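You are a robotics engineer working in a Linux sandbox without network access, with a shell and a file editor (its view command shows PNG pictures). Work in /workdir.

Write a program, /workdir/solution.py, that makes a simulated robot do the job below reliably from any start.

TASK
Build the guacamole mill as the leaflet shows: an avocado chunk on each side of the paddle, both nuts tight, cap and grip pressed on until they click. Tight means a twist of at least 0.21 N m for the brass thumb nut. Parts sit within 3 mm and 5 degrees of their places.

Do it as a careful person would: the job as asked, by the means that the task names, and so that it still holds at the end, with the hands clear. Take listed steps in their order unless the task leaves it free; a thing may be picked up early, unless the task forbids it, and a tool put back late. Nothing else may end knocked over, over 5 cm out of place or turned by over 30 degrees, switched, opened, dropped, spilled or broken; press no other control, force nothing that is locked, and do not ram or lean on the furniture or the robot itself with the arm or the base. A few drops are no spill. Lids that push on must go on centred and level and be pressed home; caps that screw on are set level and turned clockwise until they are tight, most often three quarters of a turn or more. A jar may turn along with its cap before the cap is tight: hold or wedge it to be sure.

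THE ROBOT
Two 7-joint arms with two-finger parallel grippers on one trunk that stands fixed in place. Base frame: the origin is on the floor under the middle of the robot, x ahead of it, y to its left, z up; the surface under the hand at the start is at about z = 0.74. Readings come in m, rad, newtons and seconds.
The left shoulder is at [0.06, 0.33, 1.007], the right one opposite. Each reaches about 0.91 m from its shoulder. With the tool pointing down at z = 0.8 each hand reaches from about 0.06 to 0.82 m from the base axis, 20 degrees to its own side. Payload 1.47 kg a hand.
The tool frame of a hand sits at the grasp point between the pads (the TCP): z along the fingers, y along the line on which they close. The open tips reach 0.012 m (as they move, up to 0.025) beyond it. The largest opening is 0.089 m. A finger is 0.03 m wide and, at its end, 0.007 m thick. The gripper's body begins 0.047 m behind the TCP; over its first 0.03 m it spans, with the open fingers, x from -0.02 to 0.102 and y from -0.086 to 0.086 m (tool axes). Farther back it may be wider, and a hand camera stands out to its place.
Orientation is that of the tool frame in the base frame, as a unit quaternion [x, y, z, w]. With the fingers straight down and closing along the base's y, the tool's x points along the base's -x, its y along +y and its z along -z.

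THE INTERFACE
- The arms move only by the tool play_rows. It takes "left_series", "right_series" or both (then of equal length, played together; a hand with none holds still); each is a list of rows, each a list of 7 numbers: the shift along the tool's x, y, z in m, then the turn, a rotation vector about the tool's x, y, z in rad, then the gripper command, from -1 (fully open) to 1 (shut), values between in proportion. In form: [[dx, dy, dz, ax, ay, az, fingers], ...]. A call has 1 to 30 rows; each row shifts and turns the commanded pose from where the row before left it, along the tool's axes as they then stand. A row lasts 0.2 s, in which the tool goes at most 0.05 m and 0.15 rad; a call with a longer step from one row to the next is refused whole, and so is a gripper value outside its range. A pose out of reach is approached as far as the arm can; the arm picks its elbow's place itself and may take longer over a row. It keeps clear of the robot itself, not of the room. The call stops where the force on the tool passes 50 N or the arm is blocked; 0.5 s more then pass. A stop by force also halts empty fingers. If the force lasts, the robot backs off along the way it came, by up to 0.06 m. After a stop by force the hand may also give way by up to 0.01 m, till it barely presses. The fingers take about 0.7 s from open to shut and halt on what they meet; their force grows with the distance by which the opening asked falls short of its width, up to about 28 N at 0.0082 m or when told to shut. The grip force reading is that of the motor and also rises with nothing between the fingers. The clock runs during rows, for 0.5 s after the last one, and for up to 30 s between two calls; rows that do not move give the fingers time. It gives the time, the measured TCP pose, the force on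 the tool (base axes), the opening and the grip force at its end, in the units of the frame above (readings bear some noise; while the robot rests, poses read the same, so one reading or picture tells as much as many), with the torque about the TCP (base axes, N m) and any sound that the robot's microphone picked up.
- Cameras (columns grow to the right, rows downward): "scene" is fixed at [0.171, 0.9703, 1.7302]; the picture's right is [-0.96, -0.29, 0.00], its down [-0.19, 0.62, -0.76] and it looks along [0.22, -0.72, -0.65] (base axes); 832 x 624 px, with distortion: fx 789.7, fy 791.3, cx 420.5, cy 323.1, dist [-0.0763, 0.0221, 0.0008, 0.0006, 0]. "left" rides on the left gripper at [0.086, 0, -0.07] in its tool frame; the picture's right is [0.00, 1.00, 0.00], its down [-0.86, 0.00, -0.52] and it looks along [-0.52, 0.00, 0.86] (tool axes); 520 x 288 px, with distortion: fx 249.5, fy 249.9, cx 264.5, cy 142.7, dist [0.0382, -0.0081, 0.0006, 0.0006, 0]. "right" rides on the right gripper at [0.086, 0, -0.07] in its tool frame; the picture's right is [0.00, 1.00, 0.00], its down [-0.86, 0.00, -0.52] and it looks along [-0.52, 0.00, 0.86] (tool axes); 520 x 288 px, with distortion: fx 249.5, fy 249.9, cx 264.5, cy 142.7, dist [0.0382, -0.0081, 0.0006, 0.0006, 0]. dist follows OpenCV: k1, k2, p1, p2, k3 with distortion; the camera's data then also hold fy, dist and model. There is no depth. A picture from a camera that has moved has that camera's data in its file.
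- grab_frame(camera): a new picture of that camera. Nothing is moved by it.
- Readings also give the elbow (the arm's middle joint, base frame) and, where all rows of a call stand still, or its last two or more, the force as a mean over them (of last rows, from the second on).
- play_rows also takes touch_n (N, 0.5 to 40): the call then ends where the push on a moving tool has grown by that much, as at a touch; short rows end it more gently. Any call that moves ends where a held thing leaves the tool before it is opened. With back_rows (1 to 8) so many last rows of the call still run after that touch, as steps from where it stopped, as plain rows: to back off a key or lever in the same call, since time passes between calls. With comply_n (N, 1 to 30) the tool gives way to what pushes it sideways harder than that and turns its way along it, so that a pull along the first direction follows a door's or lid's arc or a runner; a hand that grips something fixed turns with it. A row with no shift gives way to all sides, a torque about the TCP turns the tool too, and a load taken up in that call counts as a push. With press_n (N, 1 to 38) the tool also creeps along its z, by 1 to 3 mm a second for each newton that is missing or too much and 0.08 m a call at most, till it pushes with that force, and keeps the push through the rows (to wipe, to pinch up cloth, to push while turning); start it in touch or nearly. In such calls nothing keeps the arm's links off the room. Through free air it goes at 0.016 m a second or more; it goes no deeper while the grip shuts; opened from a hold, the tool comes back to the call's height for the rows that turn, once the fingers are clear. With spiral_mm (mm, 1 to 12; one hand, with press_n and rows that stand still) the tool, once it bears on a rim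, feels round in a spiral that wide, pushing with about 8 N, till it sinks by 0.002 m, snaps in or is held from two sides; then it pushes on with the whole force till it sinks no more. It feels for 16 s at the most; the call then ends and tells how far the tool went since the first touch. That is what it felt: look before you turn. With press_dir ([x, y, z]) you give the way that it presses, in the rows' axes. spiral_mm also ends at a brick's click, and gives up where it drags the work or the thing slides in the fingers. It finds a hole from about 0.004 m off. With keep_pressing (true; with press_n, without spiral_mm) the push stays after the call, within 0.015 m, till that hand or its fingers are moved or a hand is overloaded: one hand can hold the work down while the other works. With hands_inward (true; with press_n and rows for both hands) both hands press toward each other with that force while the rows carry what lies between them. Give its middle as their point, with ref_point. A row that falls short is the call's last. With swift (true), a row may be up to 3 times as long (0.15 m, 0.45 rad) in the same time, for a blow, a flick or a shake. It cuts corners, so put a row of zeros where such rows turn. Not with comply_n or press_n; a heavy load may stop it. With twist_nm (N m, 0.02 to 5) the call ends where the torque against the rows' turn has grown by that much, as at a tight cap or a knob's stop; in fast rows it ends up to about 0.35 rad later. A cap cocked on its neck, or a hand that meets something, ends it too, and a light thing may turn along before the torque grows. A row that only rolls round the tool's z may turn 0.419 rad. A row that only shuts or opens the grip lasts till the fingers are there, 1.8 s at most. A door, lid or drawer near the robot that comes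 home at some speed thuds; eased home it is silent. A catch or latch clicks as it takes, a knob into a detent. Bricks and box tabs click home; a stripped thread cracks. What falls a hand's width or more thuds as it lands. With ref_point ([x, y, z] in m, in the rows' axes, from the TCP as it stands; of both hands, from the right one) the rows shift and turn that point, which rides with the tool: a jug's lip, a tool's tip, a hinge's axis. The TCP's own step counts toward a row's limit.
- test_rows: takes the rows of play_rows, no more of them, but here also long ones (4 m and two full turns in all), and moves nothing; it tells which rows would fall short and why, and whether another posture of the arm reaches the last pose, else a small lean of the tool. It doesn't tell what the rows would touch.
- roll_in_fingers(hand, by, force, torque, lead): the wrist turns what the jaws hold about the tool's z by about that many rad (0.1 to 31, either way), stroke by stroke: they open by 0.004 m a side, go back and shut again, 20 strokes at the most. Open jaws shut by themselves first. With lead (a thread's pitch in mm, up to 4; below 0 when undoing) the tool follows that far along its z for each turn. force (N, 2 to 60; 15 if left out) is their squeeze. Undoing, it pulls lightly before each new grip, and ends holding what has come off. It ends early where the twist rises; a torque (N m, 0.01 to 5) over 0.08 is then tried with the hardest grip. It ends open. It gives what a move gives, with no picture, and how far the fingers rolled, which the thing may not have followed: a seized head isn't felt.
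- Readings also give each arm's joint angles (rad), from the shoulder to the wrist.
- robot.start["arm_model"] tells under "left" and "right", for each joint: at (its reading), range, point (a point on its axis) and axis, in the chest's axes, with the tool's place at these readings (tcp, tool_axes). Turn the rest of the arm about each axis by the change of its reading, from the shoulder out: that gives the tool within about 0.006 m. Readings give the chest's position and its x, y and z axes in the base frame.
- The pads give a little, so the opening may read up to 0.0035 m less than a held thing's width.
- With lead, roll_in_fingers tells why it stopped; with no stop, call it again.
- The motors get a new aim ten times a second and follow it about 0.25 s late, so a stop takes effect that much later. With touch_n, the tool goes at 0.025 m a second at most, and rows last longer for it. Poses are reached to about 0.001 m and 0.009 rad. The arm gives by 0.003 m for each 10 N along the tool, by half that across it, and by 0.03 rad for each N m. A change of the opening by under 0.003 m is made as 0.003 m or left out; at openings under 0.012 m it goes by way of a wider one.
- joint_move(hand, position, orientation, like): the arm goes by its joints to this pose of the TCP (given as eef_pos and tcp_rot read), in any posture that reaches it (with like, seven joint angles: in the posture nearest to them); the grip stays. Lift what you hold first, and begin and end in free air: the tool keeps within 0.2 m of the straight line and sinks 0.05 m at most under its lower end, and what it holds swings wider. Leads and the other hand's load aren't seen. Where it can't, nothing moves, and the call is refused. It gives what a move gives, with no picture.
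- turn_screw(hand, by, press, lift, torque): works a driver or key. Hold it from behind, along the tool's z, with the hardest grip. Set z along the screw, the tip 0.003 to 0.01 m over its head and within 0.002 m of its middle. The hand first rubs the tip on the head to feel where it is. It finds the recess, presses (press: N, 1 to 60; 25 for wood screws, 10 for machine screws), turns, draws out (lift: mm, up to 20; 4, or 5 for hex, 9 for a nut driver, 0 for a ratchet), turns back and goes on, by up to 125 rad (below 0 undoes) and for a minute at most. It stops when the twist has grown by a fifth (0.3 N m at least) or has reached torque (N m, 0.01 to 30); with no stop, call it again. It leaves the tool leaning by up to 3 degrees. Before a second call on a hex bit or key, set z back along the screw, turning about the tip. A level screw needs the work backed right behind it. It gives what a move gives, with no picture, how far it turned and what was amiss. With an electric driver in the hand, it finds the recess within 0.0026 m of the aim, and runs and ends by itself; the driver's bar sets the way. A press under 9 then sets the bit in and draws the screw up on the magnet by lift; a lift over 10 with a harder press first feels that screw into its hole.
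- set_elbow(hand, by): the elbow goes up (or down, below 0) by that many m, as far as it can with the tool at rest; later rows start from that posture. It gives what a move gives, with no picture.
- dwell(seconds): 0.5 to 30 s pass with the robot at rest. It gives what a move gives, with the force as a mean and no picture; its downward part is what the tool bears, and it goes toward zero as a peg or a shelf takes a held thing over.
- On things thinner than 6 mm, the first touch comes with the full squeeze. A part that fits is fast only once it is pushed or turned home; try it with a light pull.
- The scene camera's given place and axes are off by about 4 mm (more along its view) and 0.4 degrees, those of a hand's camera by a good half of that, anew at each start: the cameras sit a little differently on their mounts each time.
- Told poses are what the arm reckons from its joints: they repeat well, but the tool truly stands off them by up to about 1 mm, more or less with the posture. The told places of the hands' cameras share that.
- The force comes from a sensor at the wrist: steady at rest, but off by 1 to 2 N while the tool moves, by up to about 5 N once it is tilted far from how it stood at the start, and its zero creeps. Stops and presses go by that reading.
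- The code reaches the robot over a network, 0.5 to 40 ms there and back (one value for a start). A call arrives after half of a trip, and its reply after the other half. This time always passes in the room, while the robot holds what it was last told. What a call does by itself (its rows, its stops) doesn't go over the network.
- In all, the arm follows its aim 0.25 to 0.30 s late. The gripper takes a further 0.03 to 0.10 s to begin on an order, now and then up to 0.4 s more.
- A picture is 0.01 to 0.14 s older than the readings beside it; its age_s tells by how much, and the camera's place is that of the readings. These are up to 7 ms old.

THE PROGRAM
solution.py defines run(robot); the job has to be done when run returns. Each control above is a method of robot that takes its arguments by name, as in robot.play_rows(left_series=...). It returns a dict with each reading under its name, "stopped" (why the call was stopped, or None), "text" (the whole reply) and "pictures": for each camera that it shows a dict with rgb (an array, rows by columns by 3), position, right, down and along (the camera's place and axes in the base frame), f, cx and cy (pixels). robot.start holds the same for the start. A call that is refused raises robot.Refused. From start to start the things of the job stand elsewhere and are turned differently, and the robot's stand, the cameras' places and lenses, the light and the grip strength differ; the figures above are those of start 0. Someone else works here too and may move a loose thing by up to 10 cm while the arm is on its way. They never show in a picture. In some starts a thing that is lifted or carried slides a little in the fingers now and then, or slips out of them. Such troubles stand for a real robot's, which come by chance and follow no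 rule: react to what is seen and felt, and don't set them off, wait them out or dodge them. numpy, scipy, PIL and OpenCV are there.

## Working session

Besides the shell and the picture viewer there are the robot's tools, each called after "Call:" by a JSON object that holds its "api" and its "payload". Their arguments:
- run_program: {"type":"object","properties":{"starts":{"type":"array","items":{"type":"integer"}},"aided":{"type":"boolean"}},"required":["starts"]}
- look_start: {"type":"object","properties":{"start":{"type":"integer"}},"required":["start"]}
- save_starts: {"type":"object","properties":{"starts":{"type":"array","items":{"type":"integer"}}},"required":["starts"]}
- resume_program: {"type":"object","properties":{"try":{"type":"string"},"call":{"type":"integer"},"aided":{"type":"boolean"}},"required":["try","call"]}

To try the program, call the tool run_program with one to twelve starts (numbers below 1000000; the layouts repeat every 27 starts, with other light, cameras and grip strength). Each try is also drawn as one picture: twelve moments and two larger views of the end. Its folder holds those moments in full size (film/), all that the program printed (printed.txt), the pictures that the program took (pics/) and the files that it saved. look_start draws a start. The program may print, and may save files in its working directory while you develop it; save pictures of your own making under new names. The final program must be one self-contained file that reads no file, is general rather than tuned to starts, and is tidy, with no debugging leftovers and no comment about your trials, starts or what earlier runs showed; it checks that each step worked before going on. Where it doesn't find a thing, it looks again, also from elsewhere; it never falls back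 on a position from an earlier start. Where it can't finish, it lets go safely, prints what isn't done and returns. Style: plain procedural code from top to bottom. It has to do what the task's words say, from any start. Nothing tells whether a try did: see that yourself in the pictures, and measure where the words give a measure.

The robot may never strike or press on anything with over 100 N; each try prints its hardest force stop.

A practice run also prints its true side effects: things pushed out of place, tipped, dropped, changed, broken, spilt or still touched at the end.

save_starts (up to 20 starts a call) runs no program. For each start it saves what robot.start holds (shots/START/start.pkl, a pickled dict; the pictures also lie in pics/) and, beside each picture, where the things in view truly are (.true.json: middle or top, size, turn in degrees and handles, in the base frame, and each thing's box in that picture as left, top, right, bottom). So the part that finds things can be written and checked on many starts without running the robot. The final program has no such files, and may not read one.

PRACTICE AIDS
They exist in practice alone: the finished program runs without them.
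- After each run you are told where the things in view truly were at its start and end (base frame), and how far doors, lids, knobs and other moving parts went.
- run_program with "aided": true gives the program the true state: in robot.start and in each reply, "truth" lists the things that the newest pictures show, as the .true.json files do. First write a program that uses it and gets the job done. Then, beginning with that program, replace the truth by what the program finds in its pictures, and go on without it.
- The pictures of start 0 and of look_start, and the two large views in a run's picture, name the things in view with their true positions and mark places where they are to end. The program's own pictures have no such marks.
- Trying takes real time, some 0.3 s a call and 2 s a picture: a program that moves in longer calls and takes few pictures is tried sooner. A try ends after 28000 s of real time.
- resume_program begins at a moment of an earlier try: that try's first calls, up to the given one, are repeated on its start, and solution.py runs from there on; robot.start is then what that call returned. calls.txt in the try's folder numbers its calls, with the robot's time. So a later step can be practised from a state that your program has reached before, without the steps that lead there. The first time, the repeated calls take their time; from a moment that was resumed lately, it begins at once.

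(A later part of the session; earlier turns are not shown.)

```bash
cd /workdir/dev; cat 50_seeing.py
```

```text
# ---------------------------------------------------------------- seeing the parts

# Scores from which a part counts as seen, as found, and as found in just that pose.
SEEN, SURE, PLAIN = 0.3, 0.45, 0.7


def ramp(value, start, end):
    return np.clip((value - start) / (end - start), 0, 1)


def likeness(view, colour):
    """For each pixel, how much it looks like a colour, judged against the wood as that camera last saw it from above."""
    if not view['maps']:
        logs = np.log(cv2.GaussianBlur(view['image'], (0, 0), 0.6) + 6)
        shades = np.stack([logs.mean(2), logs[..., 0] - logs[..., 1], logs[..., 1] - logs[..., 2]])
        wood = (np.abs(shades[1] - 0.24) < 0.12) & (np.abs(shades[2] - 0.5) < 0.2) & (shades[0] > np.median(shades[0]))
        if wood.mean() > 0.03 and view['eye'][2, 2] < -0.6:
            STATE['wood'][view['hand']] = np.median(shades[:, wood], 1)
        usual = STATE['wood'].get(view['hand'], [np.percentile(shades[0], 80), 0.23, 0.47])
        light, red, yellow = shades - np.float32(usual)[:, None, None]
        ripe = ramp(yellow + red + 0.7 * light, -0.1, 0.1)
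        glare = ramp(view['image'][..., 1], 195, 220) * ramp(light, 0.15, 0.3) * ramp(yellow, -0.44, -0.36)
        view['maps'] = {
            'red': ramp(red - 0.6 * yellow, 0.06, 0.2) * ramp(red, -0.04, 0.05) * ramp(light, -1.9, -1.4),
            'green': ramp(red, -0.03, -0.12) * ramp(yellow - 2 * red, 0.15, 0.35) * (1 - ripe),
            'avocado': ramp(red, 0.04, -0.08) * ramp(yellow, 0.15, 0.4) * ripe,
            'brass': np.maximum(ramp(yellow, 0.17, 0.45) * ramp(red, -0.14, -0.04), glare),
            'blue': ramp(yellow + red, -0.45, -0.85),
            'black': ramp(light + 2 * np.minimum(yellow + red, 0), -0.7, -1.15) * ramp(yellow + red, 0.22, 0.05)
            * ramp(yellow + red, -0.95, -0.7) * ramp(red, -0.36, -0.26),
            'grey': ramp(yellow + red, -0.1, -0.3) * ramp(yellow + red, -0.95, -0.7) * ramp(light, -0.9, -0.5),
            'tin': ramp(yellow + red, -0.2, -0.45) * ramp(yellow + red, -1.1, -0.85) * ramp(light, -0.9, -0.5),
            'paper': ramp(yellow + red, -0.1, -0.25) * ramp(light, -1.0, -0.6),
            'steel': ramp(yellow + red + 0.15 * light, 0.0, -0.25),
            'yellow': ramp(yellow, 0.17, 0.5), 'light': ramp(light, -1.0, 0.3), 'dark': ramp(light, -0.7, -2.4)}
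        view['maps']['lit red'] = view['maps']['red'] * ramp(light, -1.4, -0.3)
        view['maps']['lit black'] = view['maps']['black'] * ramp(light, -1.8, -0.7)
    return view['maps'][colour]


def outline(view, points):
    """Spots along the outline of a convex piece, their pixels and outward normals, and the outline itself."""
    pixels = project(view, points)
    ring = cv2.convexHull(pixels.astype(np.float32), returnPoints=False)[:, 0]
    edges = pixels[np.roll(ring, -1)] - pixels[ring]
    lengths = np.linalg.norm(edges, axis=1) + 1e-9
    ends = np.cumsum(lengths)
    marks = np.linspace(0, ends[-1], int(np.clip(ends[-1] / 3, 8, 200)), endpoint=False)
    edge = np.searchsorted(ends, marks, 'right')
    back = ((ends[edge] - marks) / lengths[edge])[:, None]
    spots = points[ring[edge]] * back + points[np.roll(ring, -1)[edge]] * (1 - back)
    normals = edges[edge, ::-1] * [1, -1] / lengths[edge, None]
    return spots, project(view, spots), normals, pixels[ring].astype(np.float32)


def depth_in(ring, pixels):
    """How far some pixels lie inside a convex outline."""
    normals = (np.roll(ring, -1, 0) - ring)[:, ::-1] * [1, -1]
    normals /= np.linalg.norm(normals, axis=1)[:, None] + 1e-9
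    return ((ring * normals).sum(1) - pixels @ normals.T).min(1)


def contours(view, kind, pose):
    """The visible stretches of a part's edges: (colour, spots, pixels, normals away from the colour) for each."""
    edges = KINDS[kind]['edges']
    lines = [outline(view, apply(pose, piece['points'])) for piece in edges]
    found = []
    for piece, (spots, pixels, normals, _) in zip(edges, lines):
        seen = visible(view, spots)
        for ring in view.get('hidden', ()):
            seen &= depth_in(ring, pixels) < -2
        if np.ptp(piece['points'][:, 2]) == 0:
            seen &= unit(view['eye'][:3, 3] - spots[0]) @ pose[:3, 2] * (1 if piece['points'][0, 2] else -1) > 0.3
        if piece['within'] is not None:
            seen &= depth_in(outline(view, apply(pose, piece['within']))[3], pixels) > 2
        for other, line in zip(edges, lines):
            if other is not piece and other['colour'] == piece['colour'] and np.ptp(other['points'][:, 2]) > 0:
                seen &= piece['inward'] | (depth_in(line[3], pixels) < -1)
        if seen.any():
            found.append((piece['colour'], spots[seen], pixels[seen], normals[seen] * (-1 if piece['inward'] else 1)))
    return found


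def nudged(pose, centre, axes, change):
    """A pose shifted and turned about a centre, along the given axes."""
    spin = turn(axes @ change[3:6])
    return frame(centre + spin @ (pose[:3, 3] - centre) + axes @ change[:3], spin @ pose[:3, :3])


def part_rows(view, kind, pose, reach):
    """The edge rows of a part, each with a last entry that is 0 on shiny steel and 1 on plain colours."""
    rows = [np.c_[edge_rows(view, *line, reach, likeness(view, colour)), np.full(len(line[0]), colour != 'steel')]
            for colour, *line in contours(view, kind, pose)]
    rows = np.vstack(rows or [np.zeros((0, 9))])
    rows[:, 7] = ramp(rows[:, 7], 0.05, 0.4)
    return rows


def fit(kind, pose, views, shift, tip, axes=np.eye(3), centre=None, reaches=(8, 4, 2)):
    """Lays a part's outline on the edges in some pictures, with the doubt about its place (mm) and turn (degrees).

    Returns the pose, and the share of its visible outline that lies on edges of its colour."""
    spread = np.r_[np.multiply(shift, MM), np.radians(tip), 0.4] + 1e-6
    centre = apply(pose, KINDS[kind]['middle']) if centre is None else centre
    change, share = np.zeros(7), 0.0
    for reach in reaches:
        now = nudged(pose, centre, axes, change)
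        rows = np.vstack([part_rows(view, kind, now, reach) for view in views])
        offsets, strength, plain = rows[:, 6:].T
        if plain.sum() < 8:
            return now, 0.0
        effect = np.c_[effect_on(rows, centre + axes @ change[:3], axes), np.ones(len(rows))]
        weights = strength * (0.3 + 0.7 * plain) * min(0.25, 30 / len(rows))
        step, misses = robust_step(effect, offsets - change[6], weights, spread, change, reach)
        change += step
        share = np.average(strength * (np.abs(misses) < 1.5), weights=plain)
    return nudged(pose, centre, axes, change), share


def sharpness(kind, pose, views):
    """How closely a part's outline follows the edges in some pictures, from 0 to 1."""
    rows = np.vstack([part_rows(view, kind, pose, 2) for view in views])
    if len(rows) < 4:
        return 0.0
    offsets, strength, plain = rows[:, 6:].T
    near = np.exp(-((offsets - np.clip(np.median(offsets), -0.5, 0.5)) / 0.7) ** 2)
    return np.average(strength * near, weights=0.3 + 0.7 * plain)


def calibrate(views, parts=()):
    """The camera's true mount on the tool, from where the open fingers and some level parts show in its pictures."""
    spread = np.r_[1.1 * MM, 1.1 * MM, 2.5 * MM, [0.0035] * 3, 0.3, np.tile([0.004, 0.004, 0.03, 0.4], len(parts))]
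    error = np.zeros(len(spread))
    for reach in (14, 8, 4, 3, 3):
        effects, offsets, weights = [], [], []
        for view in views:
            view['eye'] = view['tool'] @ CAMERA_MOUNT @ frame(error[:3], turn(error[3:6]))
            found = [(finger_rows(view, reach), 6, None)]
            for index, part in enumerate(parts if reach < 5 else ()):
                x, y, spin = error[7 + 4 * index:10 + 4 * index]
                pose = nudged(part['pose'], middle_of(part), np.eye(3), [x, y, 0, 0, 0, spin])
                found.append((part_rows(view, part['kind'], pose, reach), 10 + 4 * index, middle_of(part)))
            for rows, column, centre in found:
                effect = np.zeros((len(rows), len(error)))
                effect[:, :6], effect[:, column] = -effect_on(rows, view['eye'][:3, 3], view['eye'][:3, :3]), 1
                if centre is not None:
                    effect[:, column - 3:column] = effect_on(rows, centre, np.eye(3))[:, [0, 1, 5]]
                effects.append(effect)
                offsets.append(rows[:, 6] - error[column])
                weights.append((rows[:, 7] > 0.2) / len(views) if centre is None else 0.04 * rows[:, 7] * rows[:, 8])
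        error += robust_step(np.vstack(effects), np.hstack(offsets), np.hstack(weights), spread, error, reach)[0]
    return CAMERA_MOUNT @ frame(error[:3], turn(error[3:6]))





def clear_pixels(view):
    """The pixels that look at the table top and not at a finger, the leaflet or the mill, or its parts of the colour sought."""
    if 'clear' not in view:
        height, width = view['image'].shape[:2]
        mask = np.zeros((height, width), np.uint8)
        mask[4:-4, 4:-4] = 1
        if 'bench' in STATE:
            spots = on_level(view, np.stack(np.meshgrid(np.arange(width), np.arange(height)), -1), TABLE_TOP)
            local = apply(inverse(STATE['bench']), spots)
            mask &= (local[..., 0] > TABLE_EDGE + 3 * MM) & (local[..., 1] > WALL + 10 * MM)
        for low, high in finger_boxes(view['opening']):
            box = np.stack(np.meshgrid(*np.transpose([low - 1.5 * MM, high + 1.5 * MM])), -1).reshape(-1, 3)
            cv2.fillConvexPoly(mask, cv2.convexHull(project(view, apply(view['tool'], box)).astype(np.int32)), 0)
        for part in STATE['parts']:
            if part['placed'] and (part['kind'] == 'leaflet' or view.get('sought') in (None, KINDS[part['kind']]['colour'])):
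                for solid in KINDS[part['kind']]['solids'] if part['kind'] == 'base' else [KINDS[part['kind']]['body']]:
                    cv2.fillConvexPoly(mask, cv2.convexHull(np.int32(project(view, apply(part['pose'], solid)))), 0)
        view['clear'] = mask.astype(np.float32)
    return view['clear']


def silhouette(kind, to_pixels, size):
    """A part's main colour as a mask, and a band beside it."""
    shape = np.zeros(size, np.uint8)
    for value, pieces in ((1, KINDS[kind]['solids']), (0, KINDS[kind]['holes'])):
        for piece in pieces:
            cv2.fillConvexPoly(shape, cv2.convexHull(np.int32(to_pixels(piece) * 16)), value, shift=4)
    return shape, cv2.dilate(shape, np.ones((13, 13))) - cv2.dilate(shape, np.ones((3, 3)))


def cover(kind, pose, views):
    """How well a part's shape covers a patch of its colour and no more, from 0 to 1."""
    scores, weights = [0.0], [0.1]
    for view in views:
        points = apply(pose, np.vstack(KINDS[kind]['solids']))
        pixels = project(view, points)
        low, high = np.int32(np.maximum([pixels.min(0) - 8, pixels.max(0) + 9], 0))
        window = np.s_[low[1]:high[1], low[0]:high[0]]
        clear, like = clear_pixels(view)[window], likeness(view, KINDS[kind]['colour'])[window]
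        if clear.any():
            inside, beside = silhouette(kind, lambda piece: project(view, apply(pose, piece)) - low, clear.shape) * clear
            scores.append((like * inside).sum() / (inside.sum() + 1) - 1.5 * (like * beside).sum() / (beside.sum() + 1))
            weights.append(sample(clear_pixels(view), pixels[None]).mean() ** 2)
    return np.average(scores, weights=weights)


def resting(kind, middle, heading, lean, level):
    """The pose of a part with its middle over a spot and its lowest point on a level."""
    axes = turn(Z * heading) @ turn(Y * np.radians(lean))
    pose = frame(middle - axes @ KINDS[kind]['middle'], axes)
    return shifted(pose, Z * (level - apply(pose, KINDS[kind]['body'])[:, 2].min()))


def is_tipped(pose):
    return 4 < lean_of(pose) < 80


def can_rest(kind, pose, slack=5 * MM):
    """Whether a part could stay so: on the board, on the table, or tipped over the board's edge."""
    points = apply(pose, KINDS[kind]['body'])
    beyond, height = off_board(points), points[:, 2] - BOARD_TOP
    if height.min() > -4 * MM:
        return off_board(apply(pose, KINDS[kind]['middle'])) < slack
    return beyond[height < -3 * MM].min() > -slack and (not is_tipped(pose) or np.hypot(beyond, height).min() < slack + MM)


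def mosaic(views, colour, z, area):
    """A colour's likeness on a level plane, as the mean over some pictures, and the spots of its cells."""
    spots = np.stack(np.meshgrid(*[np.arange(low, high, 0.002) for low, high in np.transpose(area)], [z]), -1)[:, :, 0]
    total, weight = 0, 1e-3
    for view in views:
        pixels = project(view, spots)
        clear = sample(clear_pixels(view), pixels)
        total, weight = total + clear * sample(likeness(view, colour), pixels), weight + clear
    return np.float32(total / weight), spots


def seeds(kind, views, lean, level=BOARD_TOP - 4 * MM, area=WORK_AREA):
    """The spots and headings at which the shape of a kind of part, seen from above, matches its colour, and how well."""
    poses = [resting(kind, np.zeros(3), heading, lean, level)
             for heading in np.arange(0, np.pi, np.pi / 12 if lean or KINDS[kind]['turns'] < 3 else np.pi)]
    like, spots = mosaic(views, KINDS[kind]['colour'], apply(poses[0], KINDS[kind]['middle'])[2], area)
    half = int(np.ptp(np.vstack(KINDS[kind]['solids']), axis=0).max() / 0.003) + 8
    matches = []
    for pose in poses:
        inside, beside = silhouette(kind, lambda piece: apply(pose, piece)[:, :2] / 0.002 + half, (2 * half + 1,) * 2)
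        kernel = np.float32(inside / inside.sum() - 0.8 * beside / beside.sum())
        matches.append(cv2.filter2D(like, -1, kernel, borderType=cv2.BORDER_CONSTANT))
    best = cv2.GaussianBlur(np.max(matches, 0), (0, 0), 1)
    peaks = np.argwhere((best == cv2.dilate(best, np.ones((13, 13)))) & (best > max(0.15, 0.35 * best.max())))
    return [(spots[row, column], np.argmax([match[row, column] for match in matches]) * np.pi / 12, best[row, column])
            for row, column in sorted(peaks, key=lambda peak: -best[tuple(peak)])[:8]]


def settle(kind, pose, views, shift=8, reaches=(8, 4, 2)):
    """Fits a part that rests on the bench; returns its pose and how well it shows."""
    axes = turn(Z * np.arctan2(pose[1, 2], pose[0, 2]))
    points = apply(pose, KINDS[kind]['body'])
    to_level = min([level - points[:, 2].min() for _, level in KINDS[kind]['rests']], key=abs)
    if is_tipped(pose) or abs(to_level) > 3.5 * MM:
        pose, share = fit(kind, pose, views, (shift, shift, 0.3), (3, 10, 15), axes, points[points[:, 2].argmin()], reaches)
    else:
        tip = (0.1, 0.5, 15) if lean_of(pose) > 45 else (0.1, 0.1, 10)
        pose, share = fit(kind, shifted(pose, Z * to_level), views, (shift, shift, 0.3), tip, axes, None, reaches)
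    return pose, (share + cover(kind, pose, views)) / 2 - 0.04 * (is_tipped(pose) or lean_of(pose) > 100)


def sightings(kind, views):
    """Where a kind of part seems to be in some pictures, as new parts."""
    found = []
    for lying in {lean == 90 for lean, _ in KINDS[kind]['rests']}:
        for spot, angle, _ in seeds(kind, views, 90 * lying):
            for lean, level in [rest for rest in KINDS[kind]['rests'] if (rest[0] == 90) == lying]:
                count = 8 if lean % 180 else 1 if KINDS[kind]['turns'] > 2 else 4
                poses = [resting(kind, spot, angle + 2 * np.pi * k / count, lean, level) for k in range(count)]
                scores = [cover(kind, pose, views) if can_rest(kind, pose, 10 * MM) else 0 for pose in poses]
                for index in np.argsort(scores)[-2:]:
                    if scores[index] > 0.05:
                        pose, score = settle(kind, poses[index], views)
                        if score > 0.4 and can_rest(kind, pose):
                            found.append({'kind': kind, 'pose': pose, 'score': score, 'placed': False})
    return found


def askew_part(kind, spot, angle, views):
    """A new part near a spot, in the pose in which it shows best in some pictures, however it lies or leans."""
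    angles = np.arange(8) * np.pi / 4
    turns = [turn(Z * (angle + heading)) @ turn(Y * lean) for heading in angles for lean in angles[:5 if KINDS[kind]['turns'] > 1 else 8]]
    poses = sorted([frame(spot - axes @ KINDS[kind]['middle'], axes) for axes in turns], key=lambda pose: -cover(kind, pose, views))
    poses = [fit(kind, pose, views, (8, 8, 12), (20, 20, 20), reaches=(12, 7, 4, 2))[0] for pose in poses[:20]]
    poses = [fit(kind, pose, views, (3, 3, 3), (8, 8, 8), reaches=(3, 2))[0] for pose in poses]
    scores = [0.7 * sharpness(kind, pose, views) + 0.4 * cover(kind, pose, views) for pose in poses]
    return {'kind': kind, 'pose': poses[np.argmax(scores)], 'score': max(scores), 'placed': False, 'askew': True}


def askew_sightings(kind, views, near=None, reach=0.0):
    """Where a kind of part seems to be, in any pose, in pictures from several sides: on the bench, or near a spot on anything."""
    area = WORK_AREA
    if near is not None:
        area = near[:2] + np.outer([-1, 1], [1, 1]) * (reach + np.ptp(KINDS[kind]['body'], axis=0).max() / 2)
        views = [{**{key: view[key] for key in view if key != 'clear'}, 'sought': KINDS[kind]['colour']} for view in views]
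    starts = [seed for level in TABLE_TOP + np.arange(12) * 0.02 for lean in (0, 90) for seed in seeds(kind, views, lean, level, area)]
    taken = [body_of(part) for part in STATE['parts'] if part['score'] > SURE and not part['placed']]
    found = []
    for spot, angle, _ in sorted(starts, key=lambda seed: -seed[2]):
        if len(found) < 4 and all(np.linalg.norm(points - spot, axis=1).min() > 0.012 for points in taken):
            found.append(askew_part(kind, spot, angle, views))
            taken.append(spot[None])
    return [part for part in found if part['score'] > SURE and body_of(part)[:, 2].min() > TABLE_TOP - 4 * MM
            and (near is None or np.linalg.norm(middle_of(part) - near) < reach)]


def overlap(part, other):
    apart = np.linalg.norm(middle_of(other) - middle_of(part))
    return apart < 0.017 or apart < 0.15 and min(np.linalg.norm(body_of(one) - middle_of(two), axis=1).min()
                                                 for one, two in ((part, other), (other, part))) < 0.008


def sort_out(found, known):
    """Of some sightings, the best set in which none overlaps another or a known part and no kind is too many."""
    found = [part for part in found
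             if not any(overlap(part, other) for other in known if other['kind'] == part['kind'] or not part.get('askew'))]
    found.sort(key=lambda part: -part['score'])
    kinds, clash = [part['kind'] for part in found], functools.cache(lambda a, b: overlap(found[a], found[b]))

    def greedy(order):
        taken = []
        for index in order:
            room = KINDS[kinds[index]]['count'] - sum(other['kind'] == kinds[index] for other in known)
            if sum(kinds[other] == kinds[index] for other in taken) < room and not any(clash(index, other) for other in taken):
                taken.append(index)
        return taken

    best = greedy(range(len(found)))
    for first in sorted(kinds.index(kind) for kind in set(kinds)):
        best = max(best, greedy([first, *best, *range(len(found))]), key=lambda taken: sum(found[k]['score'] - 0.3 for k in taken))
    return [found[index] for index in best]
```

```bash
cd /workdir/dev; cat 60_routes.py 62_survey.py
```

```text
# ---------------------------------------------------------------- finding room for the hand

PARKED = {'right': frame([0.26, -0.35, 1.14], pointing_down(0)), 'left': frame([0.26, 0.56, 1.14], pointing_down(0.8))}
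# The pegs and the paddle's socket on the board, and a fence before the things at the table's far left.
FIXTURES = np.vstack([*[lathe((4, 0), (4, 13), x=x, y=y) for x in (-5, 55) for y in (-330, -390)],
                      lathe((11, 0), (11, 16), x=-85, y=-345), slab(500, 1, 0, 100, y=545, spacing=12)])
# How to look at a spot, in order of choice: the camera's dip in degrees, and how much farther off it stays.
STEEP = ((90, 0), (90, 0.04), (78, 0), (90, 0.08), (78, 0.06), (90, 0.13), (64, 0), (64, 0.08))
SLANTING = ((55, 0), (62, 0), (55, 0.04), (62, 0.05), (55, 0.09), (62, 0.1))
AHEAD = np.radians([0, -15, 15, -30, 30, -50, 50, -90, 90])
# The room round the mill into which someone may push it while a hand is on its way.
MILL_YARD = slab(300, 380, 0, 199, corner=75, spacing=20)
COLUMNS = [lathe((70, 700), (70, 1000), x=x / MM, y=y / MM)[::3] for x, y in SHOULDERS.values()]


def hand_boxes(opening):
    """The hand as boxes (low corner, high corner) in the tool's axes; the first four are its pads."""
    half, tip = opening / 2 / MM, tip_reach(opening) / MM
    finger = np.array([[[-15, half, tip - 11], [15, half + 7.5, tip]], [[-16, half, tip - 45], [16, half + 13.5, tip - 11]],
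                       [[-13, half, tip - 55], [13, half + 24, tip - 45]], [[-13, half, tip - 66], [13, half + 38, tip - 55]],
                       [[-8, half + 10, -85], [8, 52 + 0.76 * half, tip - 63]]])
    fingers = np.stack([finger, np.sort(finger * [1, -1, 1], axis=1)], 1).reshape(-1, 2, 3)
    return MM * np.concatenate([fingers, [
        [[-24, -53, -70], [24, 53, -47]], [[-31, -53, -110], [31, 53, -70]], [[-40, -55, -230], [40, 55, -110]],
        [[-58, -18, -120], [-30, 18, -77]], [[73, -14, -100], [111, 14, -63]],
        [[55, -7, -112], [80, 7, -85]], [[30, -7, -130], [55, 7, -100]]]])


def box_corners(boxes):
    return np.stack([boxes[:, pick, [0, 1, 2]] for pick in np.ndindex(2, 2, 2)], 1).reshape(-1, 3)


def gap_to(points, pose, boxes):
    """The least distance from some points to boxes that ride on a pose, up to 5 cm."""
    local = apply(inverse(pose), points).astype(np.float32)
    local = local[((local > boxes[:, 0].min(0) - 0.05) & (local < boxes[:, 1].max(0) + 0.05)).all(1)]
    gaps = [np.maximum(np.maximum(low - local, local - high), 0) for low, high in boxes.astype(np.float32)]
    return np.sqrt(min((gap * gap).sum(1).min(initial=0.0025) for gap in gaps))


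def to_wall(points):
    return apply(inverse(STATE['bench']), points)[..., 1] - WALL


def headroom(poses, boxes):
    """For each pose, the least distance of boxes that ride on it from the bench, and from the wall less a margin."""
    points = box_corners(boxes) @ poses[:, :3, :3].transpose(0, 2, 1) + poses[:, None, :3, 3]
    return np.minimum(points[..., 2] - ground(points), to_wall(points) - 0.008).min(1)


def bulk_of(part):
    """The points of a part that the hand keeps clear of; a spacer on its side may be rolled away a little."""
    points = body_of(part)
    if 'spacer' in part['kind'] and lean_of(part['pose']) > 80:
        aside = unit(np.cross(part['pose'][:3, 2], Z))
        points -= 0.3 * np.outer((points - middle_of(part)) @ aside, aside)
    return points


def obstacles(*but):
    """Points on all that stands on the bench, but for some parts."""
    rim = slab(*(BOARD_HIGH - BOARD_LOW) / MM, 0, 0)[::2] + [*(BOARD_LOW + BOARD_HIGH) / 2, 0]
    rim = rim[np.isclose(rim[:, :2], BOARD_LOW).any(1) | np.isclose(rim[:, :2], BOARD_HIGH).any(1)]
    points = np.vstack([apply(STATE['bench'], np.vstack([FIXTURES, rim])), *STATE['battens'], *COLUMNS,
                        *[bulk_of(part) for part in STATE['parts'] if not any(part is other for other in but)]])
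    return points[np.unique(np.round(points / 0.003) @ [1e6, 1e3, 1], return_index=True)[1]]


def other_hand(hand):
    return HANDS[hand == 'right']


def arm_balls(hand, angles):
    """For rows of joint angles: the middles of the balls that stand for elbow, forearm and wrist."""
    joints = arm_frames(hand, angles)[1]
    return np.stack([joints[:, 3], (joints[:, 3] + joints[:, 4]) / 2, joints[:, 4], joints[:, 6]], 1)


@functools.cache
def parked_arm(hand):
    return cKDTree([*arm_balls(hand, postures(hand, [PARKED[hand]])[0])[0], PARKED[hand][:3, 3] + Z * 0.06])


def arm_gaps(hand, angles, points):
    """For rows of joint angles: the least distance of forearm and wrist from some points, the wall and the other arm."""
    balls, radii = arm_balls(hand, angles), np.array([0.1, 0.095, 0.095, 0.06])
    gaps = [cKDTree(points).query(balls, distance_upper_bound=0.16)[0], to_wall(balls),
            parked_arm(other_hand(hand)).query(balls)[0] - 0.115]
    return (np.min(gaps, 0) - radii).min(1)


def judge(hand, poses, openings, points, rise, least=None):
    """What each tool pose costs, coming down on it from above: infinite if it is out of reach or has no room."""
    least = least or STATE['least gap']
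    poses, costs, shapes = np.array(poses), np.full(len(poses), np.inf), [hand_boxes(opening) for opening in openings]
    roomy = np.min([headroom(poses, boxes) for boxes in shapes], 0) > least
    if not roomy.any():
        return costs
    angles, good = postures(hand, poses)
    above, good_above = postures(hand, [shifted(pose, Z * rise) for pose in poses], angles)
    good &= good_above & (np.abs(above - angles).max(1) < 0.5 + 3 * rise) & (arm_gaps(hand, angles, points) > 0.005)
    for index in np.flatnonzero(good & roomy):
        gap, height = min(0.05, to_wall(apply(poses[index], box_corners(shapes[0]))).min() / 2 - 0.007), 0.0
        while gap > least and height < rise + 0.004:
            here = gap_to(points, shifted(poses[index], Z * height), shapes[0])
            gap, height = min(gap, here + height / 20 * (here > least)), height + max(here, 0.004)
        if gap > least:
            wrist, stretched = np.abs(angles[index, 4:]), above[index, 3] < 0.72
            costs[index] = 4 * np.exp(-gap / 0.005) + 0.3 * wrist[0] + 0.1 * wrist[2] ** 2 + 2 * (wrist[2] > 2.85) + 3 * stretched
    return costs


def route_is_clear(hand, stations, points, margin):
    """Whether the hand and its load stay clear while the joints go evenly from each posture to the next."""
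    path = np.vstack([np.linspace(a, b, int(np.abs(b - a).max() / (0.012 + 2 * margin)) + 2)
                      for a, b in zip(stations, stations[1:])])
    poses = arm_frames(hand, path)[0]
    shapes = [(np.eye(4), hand_boxes(float(reading(hand, 'width'))))]
    if STATE['held']:
        body = KINDS[STATE['held']['part']['kind']]['body']
        strips = np.array_split(body[body[:, 1].argsort()], 8)
        shapes.append((STATE['held']['pose'], np.array([[strip.min(0), strip.max(0)] for strip in strips])))
    return (all(headroom(poses @ place, boxes).min() > margin for place, boxes in shapes)
            and all(gap_to(points, pose @ place, boxes) > margin for pose in poses[np.argsort(poses[:, 2, 3])] for place, boxes in shapes)
            and arm_gaps(hand, path, points).min() > -0.01)


def stations_over(hand, pose, angles, points, margin):
    """The clear poses at and straight over a pose that the arm reaches from its posture there, each with its posture."""
    poses = [shifted(pose, Z * rise) for rise in np.arange(11) * 0.025]
    above, good = postures(hand, poses, angles)
    above[0], good[0] = angles, True
    return [station for station, within in zip(zip(poses, above), np.cumprod(good))
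            if within and route_is_clear(hand, [station[1]] * 2, points, margin)]


def find_route(hand, goal, points, margin, detour):
    """The lowest clear route from straight over the tool to straight over a pose, as poses with postures, or None."""
    start, ways = STATE['aim'][hand], [[]]
    if detour:
        passes = [frame([x, y * (1 if hand == 'left' else -1), 1.14], pose[:3, :3])
                  for pose in (goal, start) for x, y in ((0.5, 0.15), (0.4, 0.3))]
        passes = [shifted(pose, unit([*(SHOULDERS[hand] - pose[:2, 3]), 0]) * inward + Z * up)
                  for pose in (goal, start) for inward, up in ((0.06, 0.06), (0.12, 0.1))] + passes
        ways += [[(pose, angles)] for pose, angles, good in zip(passes, *postures(hand, passes)) if good]
    ladders = [stations_over(hand, start, reading(hand, 'joint angles'), points, margin),
               stations_over(hand, goal, postures(hand, [goal])[0][0], points, margin)]
    rungs = {tuple(sum(pose[2, 3] < height for pose, _ in ladder[:-1]) for ladder in ladders)
             for height in np.arange(0.75, 1.3, 0.025)} if all(ladders) else ()
    routes = [[ladders[0][up], *way, ladders[1][down]] for way in ways for up, down in sorted(rungs)]
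    return next((route for route in routes if route_is_clear(hand, [angles for _, angles in route], points, margin)), None)


def travel(hand, goal):
    """Takes the tool to a pose: straight up, across by the joints, straight down; near the mill, from high up and slowly."""
    other = other_hand(hand)
    if np.linalg.norm(STATE['aim'][other][:3, 3] - PARKED[other][:3, 3]) > 0.01 and goal is not PARKED[hand]:
        travel(other, PARKED[other])
    points, yard = obstacles(*[STATE['held']['part']] if STATE['held'] else []), apply(placed('base')[0]['pose'], MILL_YARD)
    near_mill = not route_is_clear(hand, postures(hand, [goal] * 2)[0], yard, 0.03)
    route = near_mill and find_route(hand, goal, np.vstack([points, yard]), 0.014, False)
    for margin, detour in ((0.02, False), (0.01, False), (0.02, True), (0.007, True), (0.003, True)):
        route = route or find_route(hand, goal, points, margin, detour)
    if not route:
        raise Setback(f'no clear route for the {hand} hand')
    if route[0][0][2, 3] > STATE['aim'][hand][2, 3]:
        go(hand, route[0][0], stride=0.03)
    for pose, angles in route[1:]:
        swing_to(hand, pose, angles)
    if route[-1][0][2, 3] > goal[2, 3]:
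        go(hand, goal, **{'stride': 0.005, 'touch_n': 8} if near_mill else {'stride': 0.03})


def hands_for(spot):
    """The hands that may work at a spot, the handier one first."""
    return ('left', 'right') if spot[1] > STATE['bench'][1, 3] + 0.12 else ('right', 'left')[:1 + (spot[1] > -0.2)]


def view_of(spot, distance, headings=None, hand=None, vantages=STEEP):
    """Takes a picture of a spot from the handiest place, with the camera toward one of some headings, the first if it can."""
    points, choices = obstacles(), np.arange(12) * np.pi / 6 if headings is None else headings
    for hand in [hand] if hand else hands_for(spot):
        for dip, further in vantages:
            axes = [pointing_down(angle, np.radians(dip - 90) + CAMERA_DIP) for angle in choices]
            poses = [frame(spot - tool @ apply(CAMERA_MOUNT, Z * (distance + further)), tool) for tool in axes]
            costs = judge(hand, poses, [float(reading(hand, 'width'))], points, 0.02, least=0.022)
            costs += 0 if headings is None else 2 * np.abs(wrap(headings - headings[0], np.pi))
            if np.isfinite(costs.min()):
                travel(hand, poses[costs.argmin()])
                return look(hand)
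    raise Setback('there is no place to look from')


# ---------------------------------------------------------------- looking over the bench

# Places for the camera over the bench, in the axes of the mill's base: hand, x, y and heading.
LOOKOUTS = (('right', -0.13, -0.05, 1.57), ('right', -0.02, -0.2, 1.57), ('right', -0.13, -0.3, -1.57),
            ('right', 0.03, -0.36, -1.57), ('left', -0.13, 0.36, 1.57), ('left', -0.07, 0.2, -1.57))


def overhead(place, heading):
    """The tool's pose with its camera at a place and looking straight down."""
    axes = pointing_down(heading, CAMERA_DIP)
    return frame(place - axes @ CAMERA_MOUNT[:3, 3], axes)


def find_base():
    """Raises the hands, finds the mill's base and returns the pictures taken."""
    pictures = STATE['robot'].start['pictures']
    views = [make_view(hand, pictures[hand], FULL_OPENING, STATE['mount'][hand]) for hand in HANDS]
    for hand in HANDS:
        if STATE['aim'][hand][2, 3] < 1.07:
            lift(hand, 1.08 - STATE['aim'][hand][2, 3], stride=0.025)
    swing_to('left', PARKED['left'], postures('left', [PARKED['left']])[0][0])
    for place in ([0.5, -0.08, 1.22], [0.45, -0.25, 1.22], [0.45, 0.08, 1.22]):
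        goal = overhead(place, np.pi / 2)
        swing_to('right', goal, postures('right', [goal])[0][0])
        views.append(look('right'))
        for part in sort_out(sightings('base', views) + sightings('deck', views), []):
            if part['kind'] == 'base' and part['score'] > 0.5:
                part.update(pose=part['pose'] @ frame(axes=turn(Z * np.pi * (part['pose'][0, 0] < 0))), placed=True)
                STATE['parts'], STATE['bench'] = [part], part['pose']
                return views[2:]
    raise Setback('the base of the mill is not to be seen')


def find_leaflet(views):
    """Finds the leaflet behind the mill, so that the hands keep clear of it."""
    def pose_of(x, y, heading):
        return STATE['bench'] @ frame([x, y, TABLE_TOP - BOARD_TOP], turn(Z * heading))

    best = np.array([0.17, 0.0, 0.0])
    for scale in (4, 2, 2, 1):
        for step in np.diag([0.007, 0.012, 0.03]) * scale:
            best = max((best + k * step for k in range(-2, 3)), key=lambda at: cover('leaflet', pose_of(*at), views))
    pose = fit('leaflet', pose_of(*best), views, (8, 8, 0.1), (0.1, 0.1, 3))[0]
    STATE['parts'].append({'kind': 'leaflet', 'pose': pose, 'score': 1.0, 'placed': True})


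def loose(kind=None):
    held = STATE['held'] and STATE['held']['part']
    return [part for part in STATE['parts'] if not part['placed'] and part is not held and kind in (None, part['kind'])]


def placed(kind):
    return [part for part in STATE['parts'] if part['placed'] and part['kind'] == kind]


def forget(part):
    STATE['parts'] = [other for other in STATE['parts'] if other is not part]


def is_missing(kind):
    return len(placed(kind)) + sum(part['score'] > SURE for part in loose(kind)) < KINDS[kind]['count']


def take_in(found):
    """Keeps the best set of the loose parts and some new sightings."""
    parts = loose()
    others = [part for part in STATE['parts'] if not any(part is one for one in parts)]
    STATE['parts'] = others + sort_out(parts + found, others)


def notice(views, afresh=None):
    """Brings the loose parts up to date with new pictures; looks anew for those in doubt, and for one kind."""
    for view in views:
        view.pop('clear', None)
    for part in loose():
        points = body_of(part)[::5]
        seen = [view for view in views if sample(clear_pixels(view), project(view, points)[None]).mean() > 0.6
                and unit(view['eye'][:3, 3] - points[0])[2] > 0.5]
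        if seen:
            pose, part['score'] = settle(part['kind'], part['pose'], seen, 3, (5, 3, 2))
            part['pose'] = pose if part['score'] > SURE else part['pose']
    take_in([part for kind in KINDS if is_missing(kind) or kind == afresh for part in sightings(kind, views)])


def survey(shift=(0, 0)):
    """Takes pictures of the whole bench from above."""
    views = []
    for hand, x, y, heading in LOOKOUTS:
        goal = overhead(apply(STATE['bench'], [x + shift[0], y + shift[1], 0.39]), heading)
        if postures(hand, [goal])[1][0]:
            travel(hand, goal)
            set_opening(hand, FULL_OPENING)
            views.append(look(hand))
    return views


def search(kind, shift=(0, 0)):
    """Looks over the whole bench for a kind of part; for one that stays missing, also in any pose and on the mill."""
    views = survey(shift)
    notice(views, afresh=kind)
    if is_missing(kind):
        take_in(askew_sightings(kind, views))
    if is_missing(kind):
        top = apply((placed('deck') or placed('base'))[0]['pose'], Z * 0.02)
        views = [view_of(top, 0.27, AHEAD)] + [view_of(top, 0.27, AHEAD + side, vantages=SLANTING) for side in (-1.6, 1.6)]
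        take_in(askew_sightings(kind, views, top, 0.2))
    log('search', kind, [(round(p['score'], 2), middle_of(p), round(lean_of(p['pose'])), p.get('askew')) for p in loose(kind)])


def take_stock():
    """Finds the base, the leaflet and the parts, and with their help the true mounts of the cameras."""
    views = find_base() + survey()
    find_leaflet(views)
    notice(views)
    marks = [part for part in STATE['parts']
             if part['score'] > 0.6 and lean_of(part['pose']) < 2 and part['kind'] not in ('leaflet', 'crank')]
    for hand in HANDS:
        own = [view for view in views if view['hand'] == hand]
        STATE['mount'][hand] = calibrate(own, marks) if own else STATE['mount'][hand]
    for part in loose() + placed('base'):
        part['pose'] = settle(part['kind'], part['pose'], views, 2, (3, 2))[0]
        length, spots = BATTENS.get(part['kind'], (0, ()))
        on_board = shifted(part['pose'], Z * (BOARD_TOP - part['pose'][2, 3]))
        STATE['battens'] += [apply(on_board, slab(length, 12, 0, 9, y=y, spacing=3)) for y in spots]
```

```bash
cd /workdir/dev; cat 64_grips.py 66_seats.py
```

```text
# ---------------------------------------------------------------- choosing a grip

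def pinch(point, width, bite, pitch=0, aside=0, spin=0, roll=0, cost=0.0):
    """A way to hold a part: the pads close on a point of it, so far within their tips and aside (mm, degrees)."""
    axes = turn(Z * np.radians(spin)) @ turn(X * np.radians(roll)) @ pointing_down(0, np.radians(pitch))
    place = np.multiply(point, MM) - axes @ [aside * MM, 0, tip_reach(width * MM) - bite * MM]
    return {'pose': frame(place, axes), 'width': width * MM, 'cost': cost}


def from_above(point, width, depth, pitches=(0, -15, 15), spins=(0,), roll=0):
    """Pinches from above, in which the pads reach so deep under a point at the top of the part."""
    return [pinch(np.subtract(point, Z * (depth - 15 * abs(np.sin(np.radians(pitch))))), width, 0, pitch, 0, spin, roll,
                  cost=abs(pitch) / 10) for pitch in pitches for spin in spins]


def across(height, width, depth, pitches, cost=0):
    """Pinches for a turned part that lies on its side, in which a corner of the pads reaches so deep past its axis."""
    return [pinch((np.sign(pitch) * depth, 0, height), width, 0, pitch, 15 * np.sign(pitch * (90 - abs(pitch))),
                  cost=cost + abs(abs(pitch) - 45) / 25 + 7 / depth) for pitch in pitches]


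def tube_grips(length, width):
    return (from_above((0, 0, length), width, 20) + across(length - 16, width, 7.5, (-45, 45, -60, 60, -30, 30, -75, 75))
            + across(8, width, 6, (-70, 70), cost=3))


GRIPS = {
    'long spacer': tube_grips(75, 20),
    'short spacer': tube_grips(60, 20),
    'bowl': [grip for side in (-1, 1) for grip in from_above((0, side * 58, 56), 6, 15, roll=-15 * side)],
    'deck': from_above((63.5, 0, 12), 17, 16, spins=(-90, 90))
    + [{**grip, 'cost': 4} for grip in from_above((63.5, 0, 12), 17, 10, (0,), (-90, 90))],
    'hopper': [grip for side in (-1, 1) for grip in from_above((0, side * 59, 66), 5, 17, roll=-12 * side)],
    'sieve': from_above((0, 0, 19), 22, 13),
    'paddle': from_above((0, 0, 106), 10, 30, (0,), range(0, 180, 15)) + from_above((0, 0, 106), 10, 25, (-15, 15), (0, 90))
    + [grip for height in (76, 92) for grip in across(height, 10, 8.4 - height / 20, (45, 55, 37), cost=6)],
    'chunk': [pinch((x, 0, 19), 42, 4.5, pitch * side, 0, 90 + 90 * side)
              for x, pitch in ((-7, 13), (-7, 11), (-3, 8), (-5, 7), (-3, 6), (0, 4)) for side in (1, -1)],
    'bridge': from_above((0, 0, 14), 30, 11, spins=(90,)),
    'nut': from_above((0, 0, 14), 29, 11, (0,)),
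    'crank': from_above((0, -24, 12), 24, 9.5, spins=(-90, 90)),
    'cap': from_above((0, 0, 18), 18, 14),
    'grip': from_above((0, 0, 35), 26, 20) + across(22, 26, 9.5, (-45, 45, -60, 60, -30, 30)),
}
# Further grips that serve only to set a part down where it is easier to take.
ROUGH_GRIPS = {
    'long spacer': [grip for height in (37, 60) for depth in (7.5, 3) for grip in across(height, 20, depth, (-90, 90))],
    'short spacer': [grip for depth in (7.5, 3) for grip in across(30, 20, depth, (-90, 90))],
    'bridge': [grip for y in (-55, 55) for grip in from_above((0, y, 14), 30, 11, (0,), (-90, 90))]
    + [pinch((0, y, z), 30, 0, pitch, 0, 90, cost=4) for y, z, pitch in ((-90, 6, 50), (-97, 3, 36), (-100, 2, 30))],
    'chunk': from_above((-5, 0, 29), 42, 20, (0, -15, 15, -30, 30), (0, 180)),
    'nut': [pinch((0, 0, 9.5), 29, bite, pitch, aside, cost=4 / bite + abs(aside) / 10 + abs(pitch) / 60)
            for bite in (2.5, 5) for pitch in (0, 20, -20, 40, -40, 60, -60, 90, -90) for aside in (-9, 0, 9)]
    + [pinch((0, 0, 12), 29, 0, pitch, 15 * np.sign(pitch), cost=4) for pitch in (120, -120, 130, -130)],
    'cap': across(15, 18, 6.5, (-45, 45, -38, 38)) + across(13, 18, 6.5, (-30, 30)) + across(8, 18, 6.5, (-90, 90)),
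    'grip': across(22, 26, 9.5, (-90, 90)),
}


def symmetries(kind, flips=False):
    """The turns that leave a kind of part looking the same."""
    traits = KINDS[kind]
    turns = [frame(axes=turn(Z * 2 * np.pi * k / traits['turns'])) for k in range(traits['turns'])]
    over = frame(Z * traits['height'], turn(X * np.pi))
    return turns + [over @ one for one in turns if flips and traits['flips']]


def release_opening(width):
    """How far the fingers open to let go of a part; a wide part leaves little room."""
    return width + (0.008 if width < 0.04 else 0.004)


def best_seat(hand, kind, grip, seats, points, limit=np.inf):
    """For a part held in a grip: the cost, the part's pose and the tool's pose at the handiest of some seats."""
    best, pads = (limit, None, None), hand_boxes(grip['width'])[:4]
    for seat in sorted(seats, key=lambda seat: seat['cost']):
        if seat['cost'] < best[0]:
            poses = [seat['pose'] @ one @ grip['pose'] for one in symmetries(kind)]
            costs = judge(hand, poses, [release_opening(grip['width']), grip['width']], points, seat['rise']) + seat['cost']
            costs[[cost < best[0] and gap_to(points, pose, pads) < 0.5 * MM for pose, cost in zip(poses, costs)]] = np.inf
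            if costs.min() < best[0]:
                best = (costs.min(), seat, poses[costs.argmin()])
    return best


def plan_pick(part, grips, seats, *without):
    """The handiest way to take a part to one of some seats, if some other parts were not there, or None."""
    kind, plans = part['kind'], []
    points, others = obstacles(*without), obstacles(part, *without)
    stands = [part['pose'] @ one for one in symmetries(kind, flips=True)]
    for rank, hand in enumerate(hands_for(middle_of(part))):
        rank += STATE['failed'][kind, hand] ** 2 / 2
        for grip in sorted(grips, key=lambda grip: grip['cost']):
            least = min([plan['cost'] for plan in plans], default=np.inf) - grip['cost'] - rank
            at_seat = None
            options = [stand for stand in stands if (stand @ grip['pose'])[2, 2] < -0.45]
            for spare in (0.022, 0.012, 0.006) if options and least > 0 else ():
                costs = judge(hand, [stand @ grip['pose'] for stand in options],
                              [grip['width'] + spare, grip['width']], points, HOVER)
                costs += [2 * ((stand @ grip['pose'])[2, 0] < -0.4) for stand in options]
                if costs.min() < least:
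                    at_seat = best_seat(hand, kind, grip, seats, others, least)[0] if at_seat is None else at_seat
                    cost = costs.min() + at_seat
                    if cost < least:
                        least = cost
                        plans.append({'cost': cost + grip['cost'] + rank, 'kind': kind, 'hand': hand, 'grip': grip, 'seats': seats,
                                      'stand': options[costs.argmin()], 'opening': grip['width'] + spare})
    return min(plans, key=lambda plan: plan['cost'], default=None)


# ---------------------------------------------------------------- the places in the mill

RODS_AT = [(0, -92), (0, 92)]
# For each kind, in the leaflet's order: the part that shows where it goes, its spots on that part, its height there,
# and the heights above its place at which it may catch on the way down, each with the play that it has (all in mm).
PLACES = {
    'long spacer': ('base', RODS_AT, 22, {177: 0.8}),
    'bowl': ('base', [(0, 0)], 22, {5: 1.2}),
    'deck': ('base', [(0, 0)], 97, {102: 0.8}),
    'hopper': ('deck', [(0, 0)], -6, {18: 1.2}),
    'sieve': ('hopper', [(0, 0)], 3.5, {15: 1.2}),
    'paddle': ('sieve', [(0, 0)], 3.5, {16: 0.8}),
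    'chunk': ('paddle', [(28, 0), (-28, 0)], 0, {}),
    'short spacer': ('deck', RODS_AT, 12, {90: 0.8}),
    'bridge': ('paddle', [(0, 0)], 71, {57: 2, 47: 1.2, 35.5: 0.7, 31: 0.8}),
    'nut': ('bridge', RODS_AT, 14, {16: 0.8}),
    'crank': ('paddle', [(0, 0)], 106, {22: 0.9, 12: 0.7}),
    'cap': ('crank', [(0, 0)], 12, {10: 0.8}),
    'grip': ('crank', [(0, -62)], 12, {20: 0.8}),
}
ON_RODS = ('long spacer', 'deck', 'short spacer', 'bridge')
# For parts that fit only when rightly turned: how far from their middle a turn takes up their play.
LEVERS = {'deck': ROD_Y, 'bridge': ROD_Y, 'crank': 0.016}
PECKS = 45
# From how far over their places some parts may be let go, where the hand has no room lower down (mm).
DROPS = {'long spacer': (0, 20, 40, 60), 'short spacer': (0, 20, 40, 60), 'chunk': (2, 5, 9, 16, 20, 25, 30)}
# The heights over their places under which parts have found their way in, to be let go, turned or pressed (mm).
LOW_ENOUGH = {'bowl': 2.2, 'nut': 11, 'cap': 4, 'grip': 6}
THREAD, TIGHT = 1.25 * MM, 0.3
# The crank hangs a little on the shaft's key, and turns on it by so much to either side (rad).
CRANK_SAG, CRANK_PLAY = 0.06, 0.05
SOFT_SQUEEZE = 2 * MM
HOVER, SQUEEZE_OPENING = 0.06, 0.058
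# The room that the mill takes up as it grows.
MILL = np.vstack([slab(150, 230, 0, 109, spacing=12), lathe((64, 109), (64, 157)), slab(30, 220, 109, 199, spacing=12)])


def places(kind):
    """The poses of a kind of part in the finished mill."""
    guide, spots, z, _ = PLACES[kind]
    pose = placed(guide)[0]['pose']
    pointer = placed({'chunk': 'paddle', 'crank': 'paddle', 'nut': 'bridge'}.get(kind, 'deck')) or placed('base')
    level = turn(Z * wrap(heading_of(pointer[0]['pose']), np.pi))
    axes = pose[:3, :3] if guide == 'crank' else level
    if kind == 'chunk':
        pose = shifted(pose, (placed('deck')[0]['pose'] - pose)[:3, 3] * [0.5, 0.5, 0])
    return [frame(pose[:3, 3] + axes @ [x * MM, y * MM, z * MM], axes if kind == 'grip' else level @ turn(Z * np.pi * (x < 0)))
            for x, y in spots]


def free_seats(kind, but=None):
    """Where a part may be let go: at a place that no other has taken, or, where it can slide home, some way above it."""
    seats = []
    for index, pose in enumerate(places(kind)):
        if not any(part['place'] == index and part is not but for part in placed(kind)):
            for short in np.multiply(DROPS.get(kind, [0]), MM):
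                catches = {height * MM - short: room * MM for height, room in PLACES[kind][3].items()}
                rise = max([0.016 if kind == 'nut' else 0.04 - short, *catches]) + 0.018
                seats.append({'place': index, 'pose': shifted(pose, Z * short), 'short': short, 'catches': catches,
                              'rise': rise, 'cost': short * (5 if catches else 300)})
    return seats


def serving_hands():
    """The hands that reach over the middle of the mill."""
    over = frame(apply(placed('base')[0]['pose'], Z * 0.26), pointing_down(0))
    return [hand for hand in HANDS if postures(hand, [over])[1][0]] or HANDS


def pick_cost(hand, kind, pose, points):
    """What it would cost to take a part with a pose in a grip that brings it to its place, or stands a nut or the cap up."""
    lying = lean_of(pose) > 45
    standing_up = {'nut': across(9.5, 29, 3, (45, -45)), 'cap': ROUGH_GRIPS['cap'][:2]}
    grips = standing_up[kind] if lying and kind in standing_up else GRIPS[kind][:6]
    turns = symmetries(kind, flips=True)[::2 if KINDS[kind]['turns'] > 2 and not lying else 1]
    tools = [pose @ one @ grip['pose'] for grip in grips for one in turns]
    tools, width = [tool for tool in tools if tool[2, 2] < -0.45], GRIPS[kind][0]['width']
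    return judge(hand, tools, [width + 0.012, width], points, HOVER).min() if tools else np.inf


def spare_seats(part):
    """Free spots on the bench where a part may be set down, upright or else on its side, and be taken again with ease."""
    kind, found = part['kind'], []
    others = np.vstack([obstacles(part), apply(placed('base')[0]['pose'], MILL)])
    taken = cKDTree(np.vstack([others[others[:, 2] > BOARD_TOP + 2 * MM], body_of(part)])[:, :2])
    spots = apply(STATE['bench'], np.stack(np.meshgrid(np.arange(-0.21, 0.24, 0.01), np.arange(-0.5, 0.51, 0.01), [0]), -1))
    spots = spots.reshape(-1, 3)
    hands = serving_hands()
    reach = np.min([np.linalg.norm(spots[:, :2] - SHOULDERS[hand], axis=1) for hand in hands], 0)
    spots = spots[(reach > 0.26) & (reach < 0.66) & (taken.query(spots[:, :2])[0] > 0.03)]
    for lean in (0,) if lean_of(part['pose']) < 70 else (90,) if lean_of(part['pose']) > 135 else (0, 90):
        for heading in np.arange(4 if lean else max(1, 4 // KINDS[kind]['turns'])) * np.pi / 2:
            shape = resting(kind, np.zeros(3), heading, lean, 0)
            plan = np.unique(np.round(apply(shape, KINDS[kind]['body'])[:, :2] / 0.008), axis=0) * 0.008
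            points = spots[:, None] + np.c_[plan, np.zeros(len(plan))]
            room, beyond = taken.query(points[..., :2], distance_upper_bound=0.1)[0].min(1), off_board(points)
            costs = np.linalg.norm(spots - middle_of(part), axis=1) + 6 * np.exp(-room / 0.03)
            to_edges = apply(inverse(STATE['bench']), points)[..., :2].min(1) - [TABLE_EDGE + 0.025, WALL + 0.06]
            costs[(room < 0.016) | (beyond.max(1) > -0.006) & (beyond.min(1) < 0.015) | (to_edges.min(1) < 0)] = np.inf
            for _ in range(6):
                spot, cost = spots[costs.argmin()], costs.min()
                costs[np.linalg.norm(spots - spot, axis=1) < 0.06] = np.inf
                pose = shifted(shape, [*spot[:2], ground(spot)])
                hand = min(hands, key=lambda hand: np.linalg.norm(spot[:2] - SHOULDERS[hand]))
                cost += pick_cost(hand, kind, pose, others) + lean / (8 if kind in ('nut', 'cap') else 30) if np.isfinite(cost) else 0
                found += [(cost, pose)] if np.isfinite(cost) else []
    return [{'pose': shifted(pose, Z * short), 'short': short, 'catches': {}, 'rise': HOVER, 'cost': cost + 100 * short}
            for cost, pose in sorted(found, key=lambda pair: pair[0])[:16]
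            for short in ((0, 0.005, 0.009, 0.012) if kind in ('nut', 'cap', 'bridge') else (0,))]


def plan_aside(part, *without):
    return plan_pick(part, GRIPS[part['kind']] + ROUGH_GRIPS.get(part['kind'], []), spare_seats(part), *without)


def first_to_move(part, plan_for):
    """The loose neighbour of a part without which there would be a plan for it, or None."""
    near = cKDTree(body_of(part))
    gaps = [(near.query(body_of(other))[0].min(), other) for other in loose() if other is not part]
    for gap, other in sorted(gaps, key=lambda pair: pair[0])[:3]:
        if gap < 0.07 and plan_for(other) and plan_aside(other):
            return other
    return None


def in_the_way(part):
    """Which part to set aside, if there is no way to bring a part straight to its place: a neighbour or the part itself."""
    seats = free_seats(part['kind'])
    return (first_to_move(part, lambda other: plan_pick(part, GRIPS[part['kind']], seats, other))
            or plan_aside(part) and part or first_to_move(part, lambda other: plan_aside(part, other)))


def under_deck():
    """The loose parts that could not be taken from under the deck's edge."""
    deck = cKDTree(apply(places('deck')[0], DECK)[:, :2])
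    return [part for part in loose() if part['kind'] != 'deck' and deck.query(body_of(part)[:, :2])[0].min() < 0.042]
```

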